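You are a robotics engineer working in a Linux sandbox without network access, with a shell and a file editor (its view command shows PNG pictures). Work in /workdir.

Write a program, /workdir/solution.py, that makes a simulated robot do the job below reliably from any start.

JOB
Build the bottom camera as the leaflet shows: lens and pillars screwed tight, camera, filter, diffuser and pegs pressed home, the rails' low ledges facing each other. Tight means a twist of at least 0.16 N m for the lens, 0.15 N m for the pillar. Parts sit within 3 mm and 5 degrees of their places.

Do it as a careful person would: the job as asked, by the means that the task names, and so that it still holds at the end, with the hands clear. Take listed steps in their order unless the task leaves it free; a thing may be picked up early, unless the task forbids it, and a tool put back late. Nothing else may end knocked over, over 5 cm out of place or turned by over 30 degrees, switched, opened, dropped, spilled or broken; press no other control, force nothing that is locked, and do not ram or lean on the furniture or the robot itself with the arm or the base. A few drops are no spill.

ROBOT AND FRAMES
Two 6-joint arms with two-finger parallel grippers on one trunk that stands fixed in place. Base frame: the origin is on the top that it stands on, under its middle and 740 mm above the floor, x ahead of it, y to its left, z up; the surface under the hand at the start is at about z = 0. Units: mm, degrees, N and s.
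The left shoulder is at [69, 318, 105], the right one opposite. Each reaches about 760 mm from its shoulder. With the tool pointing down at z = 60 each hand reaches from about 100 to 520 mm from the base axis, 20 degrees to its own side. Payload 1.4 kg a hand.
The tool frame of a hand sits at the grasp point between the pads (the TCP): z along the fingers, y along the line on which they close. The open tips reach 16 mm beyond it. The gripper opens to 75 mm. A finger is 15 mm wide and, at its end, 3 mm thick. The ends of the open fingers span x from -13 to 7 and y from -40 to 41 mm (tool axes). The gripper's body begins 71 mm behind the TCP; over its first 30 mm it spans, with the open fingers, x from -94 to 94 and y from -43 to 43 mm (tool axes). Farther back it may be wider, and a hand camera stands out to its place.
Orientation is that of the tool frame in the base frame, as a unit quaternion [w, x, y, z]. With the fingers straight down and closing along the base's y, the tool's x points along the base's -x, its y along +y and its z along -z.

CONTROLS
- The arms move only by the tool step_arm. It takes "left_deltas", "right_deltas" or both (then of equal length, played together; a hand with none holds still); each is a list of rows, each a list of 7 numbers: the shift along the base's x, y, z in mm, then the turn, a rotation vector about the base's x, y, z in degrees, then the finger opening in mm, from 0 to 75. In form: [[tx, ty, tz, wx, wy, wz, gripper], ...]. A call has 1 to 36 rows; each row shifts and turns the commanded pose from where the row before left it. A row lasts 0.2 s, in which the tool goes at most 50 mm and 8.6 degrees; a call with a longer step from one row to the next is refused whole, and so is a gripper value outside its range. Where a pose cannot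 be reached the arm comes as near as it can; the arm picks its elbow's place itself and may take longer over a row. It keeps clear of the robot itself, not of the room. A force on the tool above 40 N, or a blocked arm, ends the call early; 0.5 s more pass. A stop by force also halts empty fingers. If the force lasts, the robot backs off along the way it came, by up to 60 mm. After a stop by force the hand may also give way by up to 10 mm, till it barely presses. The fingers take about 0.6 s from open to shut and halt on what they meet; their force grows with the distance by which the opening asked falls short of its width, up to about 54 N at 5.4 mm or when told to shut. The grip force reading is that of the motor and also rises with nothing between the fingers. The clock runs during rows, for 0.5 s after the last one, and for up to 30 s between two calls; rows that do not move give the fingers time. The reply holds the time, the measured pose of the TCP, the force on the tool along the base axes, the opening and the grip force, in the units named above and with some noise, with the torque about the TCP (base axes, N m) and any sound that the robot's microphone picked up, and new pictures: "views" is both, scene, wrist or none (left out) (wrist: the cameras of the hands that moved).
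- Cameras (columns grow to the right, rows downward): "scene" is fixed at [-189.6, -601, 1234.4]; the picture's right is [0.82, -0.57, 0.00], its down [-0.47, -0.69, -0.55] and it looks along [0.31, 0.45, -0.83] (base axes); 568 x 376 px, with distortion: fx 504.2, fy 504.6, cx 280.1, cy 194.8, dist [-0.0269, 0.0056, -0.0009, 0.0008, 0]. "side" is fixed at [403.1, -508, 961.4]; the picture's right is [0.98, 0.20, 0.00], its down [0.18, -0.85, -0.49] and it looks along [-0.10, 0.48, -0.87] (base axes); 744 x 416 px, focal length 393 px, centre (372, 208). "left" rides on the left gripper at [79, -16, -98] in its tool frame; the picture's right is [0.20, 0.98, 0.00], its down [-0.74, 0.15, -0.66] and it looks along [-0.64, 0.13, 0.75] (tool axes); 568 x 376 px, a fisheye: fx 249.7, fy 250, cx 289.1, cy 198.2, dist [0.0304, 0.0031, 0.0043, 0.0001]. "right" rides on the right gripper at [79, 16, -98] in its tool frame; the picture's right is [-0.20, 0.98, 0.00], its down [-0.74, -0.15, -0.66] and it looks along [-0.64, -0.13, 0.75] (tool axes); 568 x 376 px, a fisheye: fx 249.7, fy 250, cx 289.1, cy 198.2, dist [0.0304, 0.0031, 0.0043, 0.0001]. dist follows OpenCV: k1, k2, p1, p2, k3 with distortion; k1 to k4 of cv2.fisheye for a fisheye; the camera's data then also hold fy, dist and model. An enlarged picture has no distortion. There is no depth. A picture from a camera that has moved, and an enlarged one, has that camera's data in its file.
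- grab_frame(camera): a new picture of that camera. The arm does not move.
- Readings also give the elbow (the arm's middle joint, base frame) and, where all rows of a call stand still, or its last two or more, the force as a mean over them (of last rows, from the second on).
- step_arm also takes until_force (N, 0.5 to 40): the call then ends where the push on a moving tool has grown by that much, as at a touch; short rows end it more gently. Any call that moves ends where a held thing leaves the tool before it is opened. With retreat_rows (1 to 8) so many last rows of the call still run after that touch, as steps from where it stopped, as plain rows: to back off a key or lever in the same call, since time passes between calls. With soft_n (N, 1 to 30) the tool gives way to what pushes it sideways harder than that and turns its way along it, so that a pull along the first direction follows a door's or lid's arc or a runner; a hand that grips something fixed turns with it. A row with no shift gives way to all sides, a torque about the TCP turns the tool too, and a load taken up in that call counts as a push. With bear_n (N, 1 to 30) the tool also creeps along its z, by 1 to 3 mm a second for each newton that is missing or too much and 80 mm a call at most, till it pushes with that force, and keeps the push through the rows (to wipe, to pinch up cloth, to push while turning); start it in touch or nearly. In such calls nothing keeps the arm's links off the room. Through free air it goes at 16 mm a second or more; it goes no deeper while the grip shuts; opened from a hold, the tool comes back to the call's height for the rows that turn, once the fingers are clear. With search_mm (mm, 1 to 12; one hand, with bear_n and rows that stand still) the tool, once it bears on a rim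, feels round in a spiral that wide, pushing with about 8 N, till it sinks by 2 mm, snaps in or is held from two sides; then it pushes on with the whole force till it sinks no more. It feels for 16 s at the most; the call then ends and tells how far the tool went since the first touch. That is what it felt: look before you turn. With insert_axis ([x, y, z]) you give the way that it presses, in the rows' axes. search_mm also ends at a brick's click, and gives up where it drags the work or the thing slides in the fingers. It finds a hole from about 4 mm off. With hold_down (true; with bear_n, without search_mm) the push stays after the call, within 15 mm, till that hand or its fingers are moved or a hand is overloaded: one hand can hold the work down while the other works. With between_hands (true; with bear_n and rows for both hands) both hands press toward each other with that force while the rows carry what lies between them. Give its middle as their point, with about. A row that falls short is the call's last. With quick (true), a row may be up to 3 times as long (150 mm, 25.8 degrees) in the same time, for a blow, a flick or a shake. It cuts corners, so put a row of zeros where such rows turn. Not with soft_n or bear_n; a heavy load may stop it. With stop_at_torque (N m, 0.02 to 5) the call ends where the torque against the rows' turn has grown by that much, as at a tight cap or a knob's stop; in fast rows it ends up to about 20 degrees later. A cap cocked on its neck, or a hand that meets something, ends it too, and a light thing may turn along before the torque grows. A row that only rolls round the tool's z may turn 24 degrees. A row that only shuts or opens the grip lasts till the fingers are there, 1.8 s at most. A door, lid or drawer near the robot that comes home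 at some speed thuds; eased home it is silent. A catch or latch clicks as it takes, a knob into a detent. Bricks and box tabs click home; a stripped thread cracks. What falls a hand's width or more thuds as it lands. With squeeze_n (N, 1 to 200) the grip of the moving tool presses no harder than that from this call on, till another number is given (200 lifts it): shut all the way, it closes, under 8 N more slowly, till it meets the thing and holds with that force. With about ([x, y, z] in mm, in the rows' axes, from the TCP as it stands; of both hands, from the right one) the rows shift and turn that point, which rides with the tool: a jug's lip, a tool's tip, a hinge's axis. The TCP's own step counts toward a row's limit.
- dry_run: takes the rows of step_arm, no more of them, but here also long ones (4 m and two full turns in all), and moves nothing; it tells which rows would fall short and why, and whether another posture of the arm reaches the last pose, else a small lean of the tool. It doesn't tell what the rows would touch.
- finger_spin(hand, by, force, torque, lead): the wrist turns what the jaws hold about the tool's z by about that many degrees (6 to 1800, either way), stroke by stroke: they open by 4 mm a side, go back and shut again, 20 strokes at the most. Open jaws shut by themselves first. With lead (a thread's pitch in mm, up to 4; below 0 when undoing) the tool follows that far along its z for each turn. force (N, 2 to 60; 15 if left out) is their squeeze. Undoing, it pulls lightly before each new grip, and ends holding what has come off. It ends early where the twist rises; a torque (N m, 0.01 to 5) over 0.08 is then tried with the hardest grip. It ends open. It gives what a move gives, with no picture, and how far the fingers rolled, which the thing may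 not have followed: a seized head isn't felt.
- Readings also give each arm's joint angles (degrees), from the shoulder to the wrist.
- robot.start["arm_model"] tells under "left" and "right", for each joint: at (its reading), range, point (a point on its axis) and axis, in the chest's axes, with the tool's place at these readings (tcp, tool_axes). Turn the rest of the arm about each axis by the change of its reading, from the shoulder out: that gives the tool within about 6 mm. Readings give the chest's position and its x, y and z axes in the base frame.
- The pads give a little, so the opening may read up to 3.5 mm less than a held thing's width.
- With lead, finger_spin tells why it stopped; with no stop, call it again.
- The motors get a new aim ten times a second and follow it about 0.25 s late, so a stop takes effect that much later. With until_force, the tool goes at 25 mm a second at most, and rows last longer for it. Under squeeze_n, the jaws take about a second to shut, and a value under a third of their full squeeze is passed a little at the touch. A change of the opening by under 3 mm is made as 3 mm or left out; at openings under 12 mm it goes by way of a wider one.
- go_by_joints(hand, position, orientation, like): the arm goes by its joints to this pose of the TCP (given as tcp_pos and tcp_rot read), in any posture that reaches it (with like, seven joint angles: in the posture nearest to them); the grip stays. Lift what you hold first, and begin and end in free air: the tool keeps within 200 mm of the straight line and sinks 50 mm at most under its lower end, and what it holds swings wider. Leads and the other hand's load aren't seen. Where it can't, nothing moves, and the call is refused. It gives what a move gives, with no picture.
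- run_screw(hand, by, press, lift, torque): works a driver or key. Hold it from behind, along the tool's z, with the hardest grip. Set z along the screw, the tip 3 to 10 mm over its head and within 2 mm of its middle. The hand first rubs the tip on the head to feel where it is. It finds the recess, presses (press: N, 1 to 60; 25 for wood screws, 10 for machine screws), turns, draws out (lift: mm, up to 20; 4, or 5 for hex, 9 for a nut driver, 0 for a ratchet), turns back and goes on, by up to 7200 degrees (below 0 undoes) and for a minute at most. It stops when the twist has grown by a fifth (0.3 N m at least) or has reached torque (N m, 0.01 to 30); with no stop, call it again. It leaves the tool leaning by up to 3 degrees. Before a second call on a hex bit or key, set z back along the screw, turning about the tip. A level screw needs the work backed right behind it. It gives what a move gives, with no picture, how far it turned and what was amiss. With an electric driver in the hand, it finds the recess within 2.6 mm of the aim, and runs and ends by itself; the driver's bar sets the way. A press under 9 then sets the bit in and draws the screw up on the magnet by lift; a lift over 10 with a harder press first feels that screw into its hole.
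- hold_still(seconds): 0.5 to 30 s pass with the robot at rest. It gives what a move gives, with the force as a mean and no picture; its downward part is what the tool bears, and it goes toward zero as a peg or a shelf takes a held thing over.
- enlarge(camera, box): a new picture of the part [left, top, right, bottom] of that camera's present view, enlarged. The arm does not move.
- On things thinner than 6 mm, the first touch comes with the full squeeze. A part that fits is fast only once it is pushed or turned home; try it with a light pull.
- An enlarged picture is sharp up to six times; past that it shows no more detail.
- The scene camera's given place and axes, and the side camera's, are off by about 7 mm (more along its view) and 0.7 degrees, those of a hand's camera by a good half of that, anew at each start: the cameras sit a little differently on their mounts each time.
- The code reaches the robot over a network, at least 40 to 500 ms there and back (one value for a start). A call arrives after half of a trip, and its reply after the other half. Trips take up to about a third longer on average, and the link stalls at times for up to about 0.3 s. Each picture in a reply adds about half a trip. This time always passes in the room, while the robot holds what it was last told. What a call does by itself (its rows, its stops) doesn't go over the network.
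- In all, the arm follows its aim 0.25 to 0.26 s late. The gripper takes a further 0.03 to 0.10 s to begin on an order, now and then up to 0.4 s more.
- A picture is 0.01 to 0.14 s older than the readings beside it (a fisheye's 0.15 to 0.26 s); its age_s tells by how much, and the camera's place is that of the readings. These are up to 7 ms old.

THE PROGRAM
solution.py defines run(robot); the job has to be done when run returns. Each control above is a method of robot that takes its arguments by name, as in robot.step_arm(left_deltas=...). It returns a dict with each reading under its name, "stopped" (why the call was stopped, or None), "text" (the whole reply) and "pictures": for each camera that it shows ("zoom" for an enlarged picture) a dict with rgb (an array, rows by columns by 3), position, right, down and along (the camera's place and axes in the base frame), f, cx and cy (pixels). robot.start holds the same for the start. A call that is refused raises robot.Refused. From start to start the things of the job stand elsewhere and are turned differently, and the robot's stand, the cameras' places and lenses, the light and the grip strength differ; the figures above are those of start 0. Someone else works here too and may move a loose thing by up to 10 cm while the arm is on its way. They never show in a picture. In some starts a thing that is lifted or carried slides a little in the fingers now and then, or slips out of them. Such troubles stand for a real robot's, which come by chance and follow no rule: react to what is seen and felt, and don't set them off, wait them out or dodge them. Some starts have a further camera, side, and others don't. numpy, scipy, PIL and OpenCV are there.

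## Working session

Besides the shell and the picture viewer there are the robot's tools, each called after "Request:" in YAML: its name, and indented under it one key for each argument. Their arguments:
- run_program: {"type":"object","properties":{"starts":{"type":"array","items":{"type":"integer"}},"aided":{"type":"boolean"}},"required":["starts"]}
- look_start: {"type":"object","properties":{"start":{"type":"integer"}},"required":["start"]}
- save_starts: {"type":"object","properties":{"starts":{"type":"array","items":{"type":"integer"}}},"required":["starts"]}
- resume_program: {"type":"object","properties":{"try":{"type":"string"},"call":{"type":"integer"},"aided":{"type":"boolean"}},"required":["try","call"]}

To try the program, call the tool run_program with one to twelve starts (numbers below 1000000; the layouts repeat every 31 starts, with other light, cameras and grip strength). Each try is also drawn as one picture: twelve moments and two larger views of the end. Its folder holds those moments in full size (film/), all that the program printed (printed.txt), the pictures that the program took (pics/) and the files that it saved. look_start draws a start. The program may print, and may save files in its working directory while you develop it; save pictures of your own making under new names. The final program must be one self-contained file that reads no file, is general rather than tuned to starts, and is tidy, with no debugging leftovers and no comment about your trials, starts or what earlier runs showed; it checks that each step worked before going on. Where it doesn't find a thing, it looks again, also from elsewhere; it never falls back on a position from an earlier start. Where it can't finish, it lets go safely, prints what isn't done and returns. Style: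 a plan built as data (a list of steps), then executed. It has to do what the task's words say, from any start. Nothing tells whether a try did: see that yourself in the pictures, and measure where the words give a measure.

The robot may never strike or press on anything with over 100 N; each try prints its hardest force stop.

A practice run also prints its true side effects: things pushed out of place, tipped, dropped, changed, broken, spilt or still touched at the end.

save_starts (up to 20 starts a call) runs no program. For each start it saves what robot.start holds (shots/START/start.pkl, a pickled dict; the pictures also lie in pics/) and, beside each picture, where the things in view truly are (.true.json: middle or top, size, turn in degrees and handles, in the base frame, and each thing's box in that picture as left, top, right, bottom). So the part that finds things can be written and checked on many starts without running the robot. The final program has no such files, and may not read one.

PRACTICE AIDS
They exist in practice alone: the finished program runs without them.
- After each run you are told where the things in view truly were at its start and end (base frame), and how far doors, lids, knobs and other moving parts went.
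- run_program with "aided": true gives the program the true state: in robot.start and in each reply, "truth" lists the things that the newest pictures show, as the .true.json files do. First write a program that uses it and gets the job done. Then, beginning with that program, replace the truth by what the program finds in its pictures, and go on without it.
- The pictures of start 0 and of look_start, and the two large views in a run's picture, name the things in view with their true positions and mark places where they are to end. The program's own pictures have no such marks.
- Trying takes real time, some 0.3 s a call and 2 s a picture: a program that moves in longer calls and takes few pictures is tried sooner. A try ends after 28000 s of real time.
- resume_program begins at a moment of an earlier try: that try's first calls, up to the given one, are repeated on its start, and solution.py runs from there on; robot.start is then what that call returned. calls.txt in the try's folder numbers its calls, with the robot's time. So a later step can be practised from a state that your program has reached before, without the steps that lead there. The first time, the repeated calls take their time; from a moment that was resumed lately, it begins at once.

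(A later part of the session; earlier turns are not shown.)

```bash
cd /workdir; cat dev/src/5_parts* dev/src/6_world*
```

```text
# ---------------------------------------------------------------- parts

@dataclass(eq=False)
class Grasp:
    tool: np.ndarray    # the tool's pose in the part's frame
    width: float
    cost: float
    mounts: bool        # whether the part can be mounted while held so


def grasps(centre, width, tilts, depth=6, yaws=(0,), mount_tilt=30, cost=0):
    """Grasps that close on centre, depth beyond the TCP, leaning about the closing line."""
    return [Grasp(pose(centre) @ turned(EZ, yaw) @ turned(EY, 180 - tilt) @ pose((0, 0, -depth)),
                  width, cost + min(abs(tilt), abs(abs(tilt) - 90)) / 30, abs(tilt) <= mount_tilt)
            for yaw in yaws for tilt in tilts]


def skews(height, *angles):
    """Poses that lean both ways about a part's x axis, which is across the closing line."""
    return tuple(pose(height * EZ) @ turned(EX, angle) @ pose(-height * EZ)
                 for angle in (0, *angles, *np.negative(angles)))


def lying(radius):
    return pose((0, 0, radius), (0, 90, 0))


@dataclass(eq=False)
class Kind:
    name: str
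    shape: Shape
    colour: tuple = ()  # least and greatest tints, see Scan
    symmetry: int = 2   # how many turns about z leave it the same; ROUND for any
    weight: float = 0
    grasps: list = ()
    rests: list = (pose(),)     # how it can lie on the table; the first is how it is laid out
    top: tuple = ()     # height of the face that the fingertips press on, and their opening
    skews: tuple = skews(0)     # how far off it may lie for the closing fingers to put it straight
    marks: object = None        # points that show its colour, if not all of it does

    @property
    def turns(self):
        return turned(EZ, np.arange(self.symmetry) * 360 / self.symmetry)


BARE = (-0.6, -0.035, -0.035), (0.3, 0.03, 0.03)
GREY = (-0.45, 0.03, 0.01), (1, 0.15, 0.15)
WHITE = (0.25, 0.03, -0.04), (1, 0.2, 0.15)
BLACK = (-3, -0.05, -0.05), (-0.65, 0.15, 0.15)
BLUE = (-3, -1, 0.22), (1, 0, 1.5)
RED = (-2, 0.3, -0.2), (1, 2, 0.15)
ORANGE = (-2, 0.25, -1.5), (1, 0.8, -0.08)
YELLOW = (-0.7, 0.12, -2), (1, 0.38, -0.5)
BRASS = (-2, 0.08, -0.9), (1, 0.34, -0.17)

ROUND = 24
UPRIGHT_TILTS = (0, 10, -10, 20, -20, 30, -30)
ANY_TILTS = UPRIGHT_TILTS + tuple(s * t for t in (40, 48, 55, 62, 75, 90, 105, 120) for s in (1, -1))
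PEG_PLACES = pose([(x, 0, 6) for x in (-75, -25, 25, 75)])

BASE = Kind("base", base_shape(), GREY)
HOLDER = Kind("peg holder", holder_shape(), BRASS, marks=np.vstack(apply(PEG_PLACES, peg_shape().scatter()[:12])))
CAMERA = Kind("camera", camera_shape(), BLUE, 4, 1.5, grasps((0, 0, 24), 44, ANY_TILTS),
              [pose(), lying(22)], top=(45, 27))
LENS = Kind("lens", lens_shape(), BLACK, ROUND, 1, grasps((0, 0, 29), 34, ANY_TILTS, 7)
            + grasps((0, 0, 33), 34, (-44, -48), 9), [lying(17), pose()], top=(48, 23), skews=skews(29, 15, 30))
FILTER = Kind("filter", filter_shape(), ORANGE, ROUND, 0.2, grasps((0, 0, 7), 38, UPRIGHT_TILTS, 11), top=(12, 30))
PILLAR = Kind("pillar", pillar_shape(), GREY, ROUND, 1,
              grasps((0, 0, 66), 26, UPRIGHT_TILTS, 4) + grasps((0, 0, 54), 26, ANY_TILTS[7:], 9, mount_tilt=0),
              [lying(13), pose()], skews=skews(54, 15, 30))
PLATE = Kind("plate", plate_shape(), BLACK, 2, 2, grasps((0, 0, 12), 50, UPRIGHT_TILTS + (38,), 11, range(0, 180, 15)),
             [pose(12 * EZ), pose()])
LIGHT = Kind("ring light", light_shape(), RED, ROUND, 1.5, grasps((0, 36, 21), 20, UPRIGHT_TILTS, 8, (0, 180))
             + grasps((0, 35, 24), 22, (38, 44, 50), 11, (0, 180)))
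DIFFUSER = Kind("diffuser", diffuser_shape(), WHITE, ROUND, 0.5,
                grasps((0, 33.7, 13), 25, UPRIGHT_TILTS + (38, 43, 47), 12, (0, 180)), top=(16, 60))
PEG = Kind("peg", peg_shape(), BRASS, ROUND, 0.6, grasps((0, 0, 42), 14, ANY_TILTS, 6, mount_tilt=50),
           [lying(7)], top=(58, 8))
RAIL = Kind("rail", rail_shape(), YELLOW, 1, 0.5,
            [grasp for x in (0, -42, 42) for z, tilts in ((7, UPRIGHT_TILTS), (9, (38,)))
             for grasp in grasps((x, 0, z), 14, tilts, 11, (0, 180), mount_tilt=40, cost=abs(x) / 25)],
            skews=skews(3, 5, 10))


def resting(shift, turn):
    """Standard deviations for a thing that lies flat."""
    return shift, shift, 0.15, 0.15, 0.15, turn


def loosely(kind):
    """Standard deviations for a thing that has only been seen as a patch of colour."""
    return (5, 5, 4, 3, 3, 5) if kind is PLATE else resting(5, 7)


class Part(Unknown):
    """A thing whose pose is tracked: on the table, in a hand, or on the base."""

    def __init__(self, state, kind, T, sigma, parent=None):
        self.kind, self.shape = kind, kind.shape
        super().__init__(state, T, sigma, parent)

    def spread(self, sigma):
        """In a hand the part turns about the pads, elsewhere about its middle."""
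        pivot = 8 * EZ if isinstance(self.parent, Arm) else apply(self.value, self.shape.bounds()[0])
        root = adjoint(pose(pivot - self.value[:3, 3])) * sigma
        return root @ root.T

    def play(self):
        """By how much the part may move unseen: in a hand, on the assembly, or on the table."""
        if isinstance(self.parent, Arm):
            return 4, 0.4, 4, 1.5, 9, 4
        return (1.5, 1.5, 3, 2.5, 2.5, 3) if self.parent else resting(7, 9)

    @property
    def middle(self):
        return apply(self.pose, self.shape.bounds()[0])

    def outline(self):
        return apply(self.pose, self.shape.corners())


# ---------------------------------------------------------------- the cell

MIRROR = {"left": np.ones(6), "right": np.array([-1, 1, 1, 1, -1, -1])}


class Bench:
    """The table, with a map of where its bare top has been seen, and the leaflet on it.

    Its frame lies at the middle of the back edge, with x pointing into the wall behind it."""

    HALF = np.array([405, 650])
    GRID = np.moveaxis(np.mgrid[-600:1100:5, -1100:1100:5, 0:1], 0, -1)[:, :, 0].astype(float)

    def __init__(self):
        self.pose, self.bare = pose(750 * EX), np.zeros(self.GRID.shape[:2], bool)
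        self.leaflet = None

    def is_on(self, points, T=None):
        return (np.abs(apply(inv(self.pose if T is None else T), points)[..., :2] + self.HALF * (1, 0))
                < self.HALF + 25).all(-1)

    def is_bare(self, points):
        cells = np.round((np.nan_to_num(points[..., :2]) - self.GRID[0, 0, :2]) / 5).astype(int)
        return self.bare[tuple(np.moveaxis(cells.clip(0, np.subtract(self.bare.shape, 1)), -1, 0))]

    def note(self, scan):
        near = norm(self.GRID - scan.camera[:3, 3], axis=-1) < 750
        self.bare |= (scan.sample(scan.mask(BARE), self.GRID) > 0.7) & near & self.is_on(self.GRID)

    def best_pose(self, low, high, score):
        """The flat pose with the highest score, from ranges of x, y and turn in the bench's frame."""
        tried = RANDOM.uniform(low, high, (10000, 3))
        for width in (20, 8, 3, 0):
            poses = self.pose @ pose(tried * (1, 1, 0), tried * EZ)
            best = np.argsort(-score(poses))[:10]
            tried = (tried[best] + width * RANDOM.normal(size=(100, 1, 3)) * (1, 1, 0.15)).reshape(-1, 3)
        return poses[best[0]]

    def find_top(self, scan):
        """Places the table round all that a picture of the whole scene shows of its colour."""
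        top = 2 * scan.mask(BARE) - scan.open
        seen = RANDOM.choice(self.GRID[scan.sample(top, self.GRID) > 0.5], 100)
        corners = np.array(CORNERS + CORNERS[:1]) * self.HALF
        rim = np.vstack([np.linspace(a, b, 20)[1:-1] for a, b in zip(corners, corners[1:])])
        inside, outside = (np.c_[rim * (1 + step / self.HALF) - self.HALF * (1, 0), 0 * rim[:, 0]] for step in (-20, 20))
        self.pose = self.best_pose((-550, -700, -70), (150, 700, 70), lambda poses: 3 * self.is_on(seen, poses).mean(1)
                                   + (scan.sample(top, apply(poses, inside)).clip(0)
                                      * scan.sample(-top, apply(poses, outside)).clip(0)).mean(1))

    def find_leaflet(self):
        """Places the leaflet's lower edge by the gap that it leaves in the map."""
        front = [(0, y, 0) for y in range(-200, 201, 16)]
        rim = np.array(front + [(x, y, 0) for x in range(8, 100, 10) for y in (-211, 211)])
        outward = np.array([-EX] * len(front) + [-EY, EY] * 10)
        self.leaflet = self.best_pose((-290, -400, -20), (-110, 400, 20), lambda poses: sum(
            np.sign(step) * self.is_bare(apply(poses, rim + step * outward)).sum(1) for step in (-15, -5, 5, 15)))

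    def things(self):
        """The wall and the leaflet; until that is seen, every place where it may stand."""
        foot, half = (self.pose @ pose(-250 * EX), 400) if self.leaflet is None else (self.leaflet, 225)
        return [(self.pose, Shape().solid((0, -2000, -2000), (2000, 2000, 2000))),
                (foot @ turned(EY, 28.5), Shape().solid((-8, -half, -80), (150, half, 315)))]


class Cell:
    """What is known of the arms and of the things round them, and how it is kept up to date."""

    def __init__(self, robot):
        self.robot, self.state, self.bench = robot, State(), Bench()
        self.arms = [Arm(robot, side, self.state) for side in ("left", "right")]
        self.parts = []
        self.wary = True        # whether things may lie about that are not known

    def add(self, kind, T, sigma, parent=None):
        self.parts.append(Part(self.state, kind, T, sigma, parent))
        return self.parts[-1]

    def things(self, without=()):
        """Poses and shapes of what stands on the bench, but for the parts named."""
        column = Shape().solid((-60, -60, 0), (60, 60, 150), True).solid((-40, -100, 0), (40, 100, 20))
        mast = Shape().solid((-55, -55, 0), (55, 55, 130), True).solid((-200, -40, 130), (35, 40, 900))
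        return self.bench.things() + [(pose(), mast)] + [(arm.mount.value, column) for arm in self.arms] + [
            (part.pose, part.shape) for part in self.parts
            if part not in without and not isinstance(part.parent, Arm)]

    def obstacles(self, arm, without=(), alone=False):
        """Everything that an arm must keep clear of; alone, as if the other arm made room."""
        posed = self.things(without)
        if self.wary:
            posed.append((pose(), Shape().solid((-2000, -2000, -2000), (2000, 2000, 80))))
        for other in self.arms:
            if other is not arm and not alone:
                hand = apply(other.pose, np.array([(0, 0, -20), (-44, 0, -75), (65, 0, -105), (-44, 0, -150)]))
                for centre in np.vstack([other.limbs(other.angles)[0], hand]):
                    posed.append((pose(centre), Shape().solid((-55,) * 3, (55,) * 3, True)))
        return Obstacles(posed, self.bench)

    def hidden(self, arm, points, without=None, margin=-0.3):
        """Which points, in the camera's frame, the fingers or the known things hide."""
        camera, eye = arm.camera_place.pose, arm.camera_place.value
        hidden = Fingers(float(arm.reading("grip_width"))).hides(eye[:3, 3], apply(eye, points), margin + 1)
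        rays = unit(points)
        for part in self.parts:
            T, (middle, size) = inv(part.pose) @ camera, part.shape.bounds()
            behind = ~hidden & (norm(np.cross(rays, apply(inv(T), middle)), axis=1) < size + margin)
            if part is not without and behind.any():
                hidden[behind] = part.shape.hides(T[:3, 3], apply(T, points[behind]), margin)
        return hidden

    def try_out(self, arm, view, kind, T, without=None):
        """Fits a thing that may lie at about T, learning nothing; gives the quality and the pose."""
        with self.state.undone():
            part = Part(self.state, kind, T, loosely(kind))
            fit = self.observe(arm, view, part, lambda points: self.hidden(arm, points, without), 0)
            return fit.quality * min(1, fit.share + 0.4) if fit else 0, part.pose

    def observe(self, arm, view, part, hidden=None, least_quality=0.38, play=None):
        """Fits a part in a picture and, if that is convincing, learns from it.

        Where the fit is doubtful, it tries whether the part has moved by about play."""
        expected, J, covariance = self.state.relative(arm.camera_place, part)
        centre = part.shape.bounds()[0]
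        ray = inv(expected)[:3, 3] - centre
        noise = np.diag([0.12, 0.12, 0.12, 0.3, 0.3, 0.3]) ** 2
        noise[:3, :3] += np.outer(ray, ray) * 0.003 ** 2
        noise = adjoint(pose(centre)) @ noise @ adjoint(pose(centre)).T
        hidden = hidden or (lambda points: self.hidden(arm, points, part))
        fit = view.fit(part.shape, expected, covariance + noise, hidden)
        if play and fit and (fit.quality < 0.55 or fit.surprise > 15):
            moved = J[:, part.index] @ part.spread(play) @ J[:, part.index].T
            other = view.fit(part.shape, expected, covariance + noise + moved, hidden)
            if other and other.quality > max(0.45, fit.quality + 0.1 - 0.005 * fit.surprise):
                part.loosen(play)
                fit = other
        if fit is None or fit.quality < least_quality or fit.surprise > 40:
            return None
        self.state.update(J, fit.information, fit.pull, noise)
        return fit

    def look(self, arm, wanted=(), points=None):
        """Takes a picture, fits the parts near its middle, and tells which wanted ones it missed."""
        if points is None and wanted:
            points = np.vstack([part.outline() for part in wanted])
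        view = arm.picture(points)
        to_camera = inv(arm.camera_place.pose)
        others = [part for part in self.parts if part not in wanted and view.shows(apply(to_camera, part.middle))]
        others.sort(key=lambda part: norm(apply(to_camera, part.middle)) / part.shape.bounds()[1])
        missed = [part for part in wanted if not self.observe(arm, view, part, play=part.play())]
        for part in others[:4]:
            self.observe(arm, view, part, least_quality=0.6)
        return missed

    def calibrate_hand(self, arm):
        """Finds how the camera sits on the hand from the outline of its fingers."""
        for opening in (75, 40):
            shape = Fingers(arm.set_grip(opening))
            fingers = Part(self.state, Kind("fingers", shape), np.eye(4), np.zeros(6), arm)
            view = arm.picture(apply(arm.pose, np.array([(0, -55, -10), (0, 55, -10)])))
            self.observe(arm, view, fingers, lambda points: np.zeros(len(points), bool))

    # Paths

    def load(self, arm):
        """Balls, in the tool frame, that fill what the hand holds."""
        if arm.held:
            balls = arm.held.shape.balls()
            return np.c_[apply(arm.held.value, balls[:, :3]), balls[:, 3]]

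    def vantage(self, arm, target, distance, anew=False):
        """A posture from which the arm's camera sees a point well; anew, from another side."""
        count = 1500
        camera = turned(EZ, RANDOM.uniform(-180, 180, count)) @ turned(EX, RANDOM.uniform(125, 180, count)) \
            @ turned(EZ, RANDOM.uniform(-180, 180, count))
        camera = pose(target) @ camera @ pose(np.outer(RANDOM.uniform(0.85, 1.3, count), -distance * EZ)) \
            @ turned(EX, -20)
        postures = arm.solve(camera @ inv(arm.camera_place.value))
        good = (arm.linkage.slack(postures) > 5) & (np.abs(postures[:, 4]) < 60)
        postures, sights = postures[good], unit(camera[good, :3, 3] - target)
        if not len(postures):
            return None
        gaps = np.minimum(*arm.gaps(postures, self.obstacles(arm), 75, self.load(arm)))
        cost = norm(postures - arm.angles, axis=1) + 1e6 * (gaps < 25)
        if anew:
            cost += 600 * (sights @ unit(arm.camera_place.pose[:3, 3] - target) - 0.7).clip(0)
        return postures[cost.argmin()] if cost.min() < 1e6 else None

    def travel(self, arm, goal, speed=35):
        """Takes an arm to a joint posture along a path that keeps clear of everything."""
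        obstacles, start = self.obstacles(arm), arm.angles.copy()
        opening, load = float(arm.reading("grip_width")), self.load(arm)
        ends = np.array([start, goal])
        end_gaps = np.minimum(*arm.gaps(ends, obstacles, opening, load))
        end_places = arm.tool(ends)[:, :3, 3]

        def free(a, b):
            way = np.linspace(a, b, int(np.abs(b - a) @ (1, 1, 0.8, 0.6, 0.6, 0.3) / 2.5) + 2)
            places = arm.tool(way)[:, :3, 3]
            from_ends = norm(places[:, None] - end_places, axis=2)
            needed = np.minimum(25, (end_gaps - 2 + 0.2 * from_ends).min(1))
            gaps = np.minimum(*arm.gaps(way, obstacles, opening, load))
            return (gaps >= needed).all()

        arm.sag[:] = 0
        arm.follow(np.repeat(connect(start, goal, free, arm.linkage)[1:], 2, axis=0), speed, rest=1)
        if np.abs(arm.angles - goal).max() > 2:
            self.robot.p('RENEW', arm.angles - goal)
            arm.renew_aim()
            arm.follow([goal])

    def is_free(self, arm, posture):
        return np.min(arm.gaps(posture[None], self.obstacles(arm, alone=True), 75)) > 25

    def park(self, arm):
        postures = [MIRROR[arm.side] * (heading, 110, -100, 30, 0, 0) for heading in range(60, 141, 20)]
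        posture = next((each for each in postures if self.is_free(arm, each)), postures[-1])
        if np.abs(arm.angles - posture).max() > 5:
            self.travel(arm, posture)

    def make_room(self, arm):
        self.park(self.arms[1 - self.arms.index(arm)])

    def visit(self, point, anew=False, distance=230):
        """Takes the nearer arm that can to a good view of a point, and returns it."""
        for arm in sorted(self.arms, key=lambda arm: norm(arm.linkage.foot - point)):
            self.make_room(arm)
            for farther in (1, 1.3, 1.6):
                posture = self.vantage(arm, point, farther * distance, anew)
                if posture is not None:
                    self.travel(arm, posture)
                    return arm
        raise Trouble("a place is out of sight")


def connect(start, goal, free, linkage):
    """A short chain of postures from start to goal with free links; grows a tree from each end."""
    if free(start, goal):
        return [start, goal]
    trees = [[[start]], [[goal]]]
    for attempt in range(600):
        grown, other = trees[attempt % 2], trees[1 - attempt % 2]
        root = grown[RANDOM.integers(len(grown))]
        if attempt % 3:
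            posture = root[-1] + RANDOM.uniform(0.3, 2) * RANDOM.normal((0, 8, 3, 0, 0, 0), (8, 8, 10, 14, 10, 14))
        else:
            posture = start + RANDOM.random(6) * (goal - start)
            posture[1:4] = RANDOM.normal((100, -100, 45), 20)
            root = min(grown, key=lambda chain: norm(chain[-1] - posture))
        if linkage.slack(posture) < 3 or abs(posture[4]) > 70 or not free(root[-1], posture):
            continue
        grown.append(root + [posture])
        for chain in sorted(other, key=lambda chain: norm(chain[-1] - posture))[:2]:
            if free(posture, chain[-1]):
                way = (grown[-1] + chain[::-1])[::-1 if attempt % 2 else 1]
                short = [way[0]]
                while len(way) > 1:
                    way = way[next(i for i in range(len(way) - 1, 0, -1) if i == 1 or free(way[0], way[i])):]
                    short.append(way[0])
                return short
    raise Trouble("no free path")
```

```bash
cd /workdir; cat dev/src/70_route* dev/src/75_find*
```

```text
# ---------------------------------------------------------------- routes

LIFT = 25       # how high a part is raised before it is carried off
PLAY = 13       # how much wider than a part the fingers open


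def clear_of(T, share=1):
    """Where an open hand waits before it takes a grasp T, or a share of the way there."""
    return raised(T @ pose(-28 * share * EZ), 17 * share)


def opening_for(grasp, turn):
    return grasp.width + PLAY + lean(turn)


def hold_costs(arm, kind, T, obstacles, skew=pose()):
    """How awkward it is to hold a part at T, for each grasp and turn; infinite if impossible."""
    tools = T @ kind.turns @ skew @ np.array([grasp.tool for grasp in kind.grasps])[:, None]
    angles = arm.solve(np.array([tools, clear_of(tools, 0.35), clear_of(tools), raised(tools, LIFT)]))
    slack = arm.linkage.slack(angles[[0, 3]]).min(0)
    costs = np.where(slack > 3, (15 - slack).clip(0) / 6 + (angles[0, ..., 4] / 45) ** 2, np.inf)
    costs += np.array([[grasp.cost] for grasp in kind.grasps]) + 8 * np.abs(tools[..., 2, 1]) + lean(skew) / 4
    fit = np.isfinite(costs)
    if fit.any():
        gaps = arm.gaps(angles[:3, fit].reshape(-1, 6), obstacles, opening_for(kind.grasps[0], skew))
        near, far = np.reshape(gaps, (2, 3, -1)).min(1)
        room = np.minimum(near - 1, (far - 6) / 2)
        costs[fit] += np.where(room > 0, (5 - room).clip(0) / 3, np.inf)
    return costs


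def easiest_turn(cell, arm, part, grasp, T, leeway=skews(0)):
    """Of the turns that leave a part at T looking the same, or nearly, the best one for a grasp."""
    obstacles, row = cell.obstacles(arm, [part], alone=True), part.kind.grasps.index(grasp)
    costs = np.concatenate([hold_costs(arm, part.kind, T, obstacles, skew)[row] for skew in leeway])
    if not np.isfinite(costs.min()):
        raise Trouble(f"the {part.kind.name} can't be held there")
    turns = np.vstack([part.kind.turns @ skew for skew in leeway])
    rolls = arm.solve(T @ turns @ grasp.tool)[:, 5]
    return turns[np.argmin(costs + np.nan_to_num(np.abs(rolls - arm.angles[5])) / 200)]


def stopovers(cell, part, obstacles, count):
    """Random poses in which a part can rest on the free table."""
    rests, balls = part.kind.rests[part.kind is PLATE:], part.shape.balls()
    places = pose(RANDOM.uniform((60, -520, 0), (500, 520, 0), (2000, 3))) \
        @ turned(EZ, RANDOM.uniform(0, 360, 2000)) @ np.array(rests)[RANDOM.integers(len(rests), size=2000)]
    free = obstacles.gaps(apply(places, balls[:, :3]), balls[:, 3], floor=-99) > 22
    around = balls[RANDOM.integers(len(balls), size=100), :3] + RANDOM.uniform(-35, 35, (100, 3))
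    free &= cell.bench.is_bare(apply(places, around)).mean(1) > 0.97
    return list(places[free][:count])


def route(cell, part, goal, leeway=skews(0)):
    """The cheapest legs (arm, grasp, pose) that bring a part to its goal."""
    obstacles = {arm: cell.obstacles(arm, [part], alone=True) for arm in cell.arms}
    holds = list(itertools.product(cell.arms, part.kind.grasps))

    def costs_at(T, skews=skews(0)):
        return np.concatenate([np.min([hold_costs(arm, part.kind, T, obstacles[arm], skew) for skew in skews], (0, 2))
                               for arm in cell.arms])

    places, table = [], np.zeros((0, len(holds)))
    if isinstance(part.parent, Arm):
        first = np.array([0 if arm.held is part and arm.grasp is grasp else np.inf for arm, grasp in holds])
    else:
        first = costs_at(part.pose, part.kind.skews)
    last = 2 * costs_at(goal, leeway) + [0 if grasp.mounts else np.inf for _, grasp in holds]
    for count, good_enough in ((0, 7), (40, 14), (80, 20), (160, np.inf)):
        more = stopovers(cell, part, obstacles[cell.arms[0]], count)
        places, table = places + more, np.vstack([table, *map(costs_at, more)])
        reached, legs = first.copy(), [[] for _ in holds]
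        for _ in range(2 if places else 0):
            arrivals = reached + table
            departures = arrivals.min(1)[:, None] + table + 5
            before = list(legs)
            for hold in np.flatnonzero(departures.min(0) < reached):
                place = departures[:, hold].argmin()
                came_by = arrivals[place].argmin()
                reached[hold], legs[hold] = departures[place, hold], before[came_by] + [(*holds[came_by], places[place])]
        best = (reached + last).argmin()
        if (reached + last)[best] < good_enough:
            route.cost = (reached + last)[best]
            return legs[best] + [(*holds[best], goal)]
    raise Trouble(f"no way to bring the {part.kind.name} to its place")


# ---------------------------------------------------------------- finding things

@dataclass(eq=False)
class Sighting:
    kind: Kind
    pose: np.ndarray
    merit: float    # from 0 to 1: how well both colour and edges agree

    @property
    def middle(self):
        return apply(self.pose, self.kind.shape.centroid())


class Scan:
    """A whole picture, of a hand's camera or the scene's, in which things are sought by colour and edges.

    A pixel's tints are its brightness, red less green and blue less green, as logarithms, and
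    taken against those of the table, which cancels the light and the camera's colour cast."""

    def __init__(self, cell, arm=None, sought=None):
        self.cell, self.arm, self.sought = cell, arm, sought
        self.view = arm.picture() if arm else View(cell.robot.start["pictures"]["scene"])
        self.camera = arm.camera_place.pose if arm else self.view.read_pose
        grid = np.moveaxis(np.mgrid[:self.view.size[1]:4, :self.view.size[0]:4][::-1], 0, -1)
        self.rays = self.view.rays(grid.reshape(-1, 2))
        self.shown = self.rays[:, 2] > 0.5
        if arm:
            self.shown &= ~cell.hidden(arm, apply(inv(self.camera), self.level(0)[0]), sought, 3)
        logs = np.log(cv2.GaussianBlur(self.view.rgb.astype(np.float32), (0, 0), 0.8) + 15)
        tints = logs @ np.float32([(1 / 3, 1, 0), (1 / 3, -1, -1), (1 / 3, 0, 1)])
        sample = tints[::4, ::4].reshape(-1, 3)[self.level(0)[1]]
        if len(sample) < 50:
            raise Trouble("the table is out of sight")
        sample = sample[np.abs(sample[:, 0] - np.median(sample[:, 0])) < 0.4]
        greenest = sample[sample[:, 1:].sum(1) <= np.percentile(sample[:, 1:].sum(1), 30)]
        self.tints = tints - np.median(greenest, axis=0)
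        self.open = cv2.resize(np.float32(self.shown.reshape(grid.shape[:2])), tuple(self.view.size))

    def level(self, height):
        """Where every fourth pixel's ray meets a level, and which of these are near and in plain view."""
        depth = (self.camera[2, 3] - height) / np.maximum(-self.rays @ self.camera[2, :3], 0.05)
        points = apply(self.camera, self.rays * depth[:, None])
        near = depth < 680 if self.arm else norm(points - 250 * EX, axis=1) < 400
        return points, self.shown & near & self.cell.bench.is_on(points)

    def mask(self, colour):
        mask = np.float32(cv2.inRange(self.tints, *map(np.float32, colour)) > 0)
        return cv2.GaussianBlur(mask, (0, 0), 1.2) * self.open

    def sample(self, maps, points):
        uv = self.view.pixels(apply(inv(self.camera), points)).clip(-9, 9999)
        return cv2.remap(maps, uv.astype(np.float32), None, cv2.INTER_LINEAR)

    def patches(self, kind, rest):
        """Poses at rest in which a kind's colour fills its shape, with bare table round it."""
        middle, size = apply(rest, kind.shape.centroid()), kind.shape.bounds()[1]
        body = apply(rest, kind.shape.scatter()) - middle
        extent = np.ptp(body, axis=0)
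        around = body * (1 + (32, 32, 0) / extent)
        around = around[~kind.shape.hides(apply(inv(rest), 1e5 * EZ), apply(inv(rest), around + middle), 3)][:64]
        inside = body[:64] if kind.marks is None else kind.marks - middle
        maps = np.dstack([self.mask(kind.colour), self.mask(BARE), self.open])
        points, good = self.level(middle[2] + inside[:, 2].mean())
        good &= maps[::4, ::4, 0].ravel() > 0.4

        def poses(places):
            return pose(places * (1, 1, 0) + middle * EZ, places * EZ)

        def scores(places):
            within, beside = (self.sample(maps, apply(poses(places), each)).mean(1) for each in (inside, around))
            within, beside = (each / each[:, 2:].clip(0.7) for each in (within, beside))
            return within[:, 0] * beside[:, 1] - beside[:, 0] / 2

        if not good.any():
            return []
        yaws = RANDOM.uniform(-180, 180, 1200)
        offsets = apply(turned(EZ, yaws), RANDOM.choice(inside, (1200, 1)))[:, 0]
        places = np.c_[(RANDOM.choice(points[good], 1200) - offsets)[:, :2], yaws]
        for width in (1, 0.6, 0.3, 0.15, 0):
            values, peaks = scores(places), []
            while len(peaks) < 5 and values.max() > 0.16 - 0.1 * width:
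                peaks.append((values.max(), places[values.argmax()]))
                apart = apply(inv(poses(peaks[-1][1])), places)
                values[(np.abs(apart) < 0.8 * extent + 8)[:, :2].all(1)] = 0
            if not peaks:
                return []
            places = np.array([place for _, place in peaks])
            jitter = RANDOM.normal(size=(90, 1, 3)) * width * (3 + size / 20, 3 + size / 20, 3 + 300 / size)
            places = np.vstack([places, *(places + jitter)])
        return [(value, poses(place) @ pose(-middle) @ rest) for value, place in peaks if value > 0.4 * peaks[0][0]]

    def find(self, kind, rests):
        sightings = []
        for value, T in (patch for rest in rests for patch in self.patches(kind, rest)):
            quality, T = max((self.cell.try_out(self.arm, self.view, kind, each, self.sought)
                              for each in either_way(kind, T)), key=lambda tried: tried[0])
            if quality > 0.3:
                sightings.append(Sighting(kind, T, quality * np.sqrt(value)))
        return sightings


def either_way(kind, T):
    """A pose and, where that differs only in detail, the same turned end for end."""
    if kind is RAIL or 45 < lean(T) < 135:
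        middle = pose(apply(T, kind.shape.centroid()))
        return [T, middle @ turned(EZ, 180) @ inv(middle) @ T]
    return [T]


def overviews(cell, side, sought=None):
    """Scans of the whole bench from high above it, with the wrists tipped to one side."""
    for arm in cell.arms:
        cell.make_room(arm)
        for heading in range(120, -31, -30):
            posture = MIRROR[arm.side] * (heading, 105, -82, 0, -42 * side, -90 * side)
            if cell.is_free(arm, posture):
                cell.travel(arm, posture)
                yield Scan(cell, arm, sought)


def likeliest(cell, sightings, sought=None):
    """One sighting for each place, the best supported first, but none inside a known thing."""
    def near(one):
        return [other for other in sightings if other.kind is one.kind and norm(other.middle - one.middle) < 20]

    sightings = sorted(sightings, key=lambda one: -one.merit - 0.1 * sum(other.merit for other in near(one)))
    while sightings:
        best = sightings[0]
        same, balls = near(best), best.kind.shape.balls()
        sightings = [other for other in sightings if other not in same]
        places = apply(best.pose, balls[:, :3])[None]
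        if Obstacles(cell.things([sought]), cell.bench).gaps(places, balls[:, 3], floor=-99)[0] > -9:
            yield best


def confirm(cell, sighting, part=None):
    """Looks at a sighting from close by; if it is real, the part (or a new one) is put there."""
    kind, poses = sighting.kind, either_way(sighting.kind, sighting.pose)
    qualities = np.zeros((0, len(poses)))
    for attempt in range(3):
        arm = cell.visit(sighting.middle, anew=attempt > 0)
        view = arm.picture(apply(sighting.pose, kind.shape.corners() * 1.2))
        found, poses = zip(*(cell.try_out(arm, view, kind, T, part) for T in poses))
        qualities = np.vstack([qualities, found])
        scores = np.sort(qualities.sum(0))
        cell.robot.p('   CONFIRM', kind.name, sighting.middle, round(sighting.merit, 2), np.array(found))
        if qualities.max() < 0.4 + 0.05 * attempt:
            return None
        if qualities.max() > 0.55 and (len(poses) == 1 or scores[1] - scores[0] > 0.08):
            break
    part = part or cell.add(kind, pose(), np.zeros(6))
    part.reset(poses[qualities.sum(0).argmax()], loosely(kind))
    cell.observe(arm, view, part)
    return part


def calibrate_on_base(cell):
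    """Finds the base and, by looking at it from several sides, the errors of both arms."""
    for side in (1, -1):
        sightings = []
        for scan in overviews(cell, side):
            sightings += scan.find(BASE, BASE.rests)
            if any(sighting.merit > 0.6 for sighting in sightings):
                break
        for sighting in likeliest(cell, sightings):
            base = cell.add(BASE, sighting.pose, resting(25, 10))
            arm = cell.visit(base.middle, distance=280)
            if cell.observe(arm, arm.picture(base.outline()), base, least_quality=0.5):
                break
            cell.parts.remove(base)
        if cell.parts:
            break
    else:
        raise Trouble("the base can't be found")
    for arm in sorted(cell.arms, key=lambda each: each is not arm):
        cell.make_room(arm)
        for distance in (300, 280, 230, 230, 230):
            posture = cell.vantage(arm, base.middle, distance, anew=True)
            if posture is not None:
                cell.travel(arm, posture)
                cell.look(arm, [base])


def survey(cell, stock):
    """Finds the base, the leaflet and as many things of each kind as stock tells."""
    cell.bench.find_top(Scan(cell))
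    for arm in cell.arms:
        arm.renew_aim()
        cell.calibrate_hand(arm)
        arm.follow([np.array([arm.angles[0], 105, -82, 0, 0, 0])])
    calibrate_on_base(cell)
    missing = dict(stock)
    for side in (1, -1, 1):
        sightings = []
        for scan in overviews(cell, side):
            cell.bench.note(scan)
            sightings += [sighting for kind in missing for sighting in scan.find(kind, kind.rests[:1])]
        cell.bench.find_leaflet()
        for kind in missing:
            for sighting in itertools.islice(likeliest(cell, [s for s in sightings if s.kind is kind]), 8):
                part = confirm(cell, sighting)
                for place in PEG_PLACES if part and kind is HOLDER else ():
                    cell.add(PEG, place, (1, 1, 1, 1, 1, 0), part)
                missing[kind] -= part is not None
                if not missing[kind]:
                    break
        missing = {kind: count for kind, count in missing.items() if count}
        if not missing:
            cell.wary = False
            return
    raise Trouble("not found: " + ", ".join(kind.name for kind in missing))


def locate(cell, part):
    """Makes sure of where a part is, and seeks it if it is gone."""
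    def found_in(scans):
        sightings = [sighting for scan in scans for sighting in scan.find(part.kind, part.kind.rests)]
        return any(confirm(cell, sighting, part) for sighting in itertools.islice(likeliest(cell, sightings, part), 3))

    def seen_from(anew, distance):
        arm = cell.visit(part.middle, anew, distance)
        return not cell.look(arm, [part]) or found_in([Scan(cell, arm, part)])

    cell.wary = True
    found = seen_from(False, 230) or seen_from(True, 300) or seen_from(True, 300) \
        or found_in(overviews(cell, 1, part)) or found_in(overviews(cell, -1, part))
    cell.wary = False
    if not found:
        raise Trouble(f"the {part.kind.name} can't be found")
```

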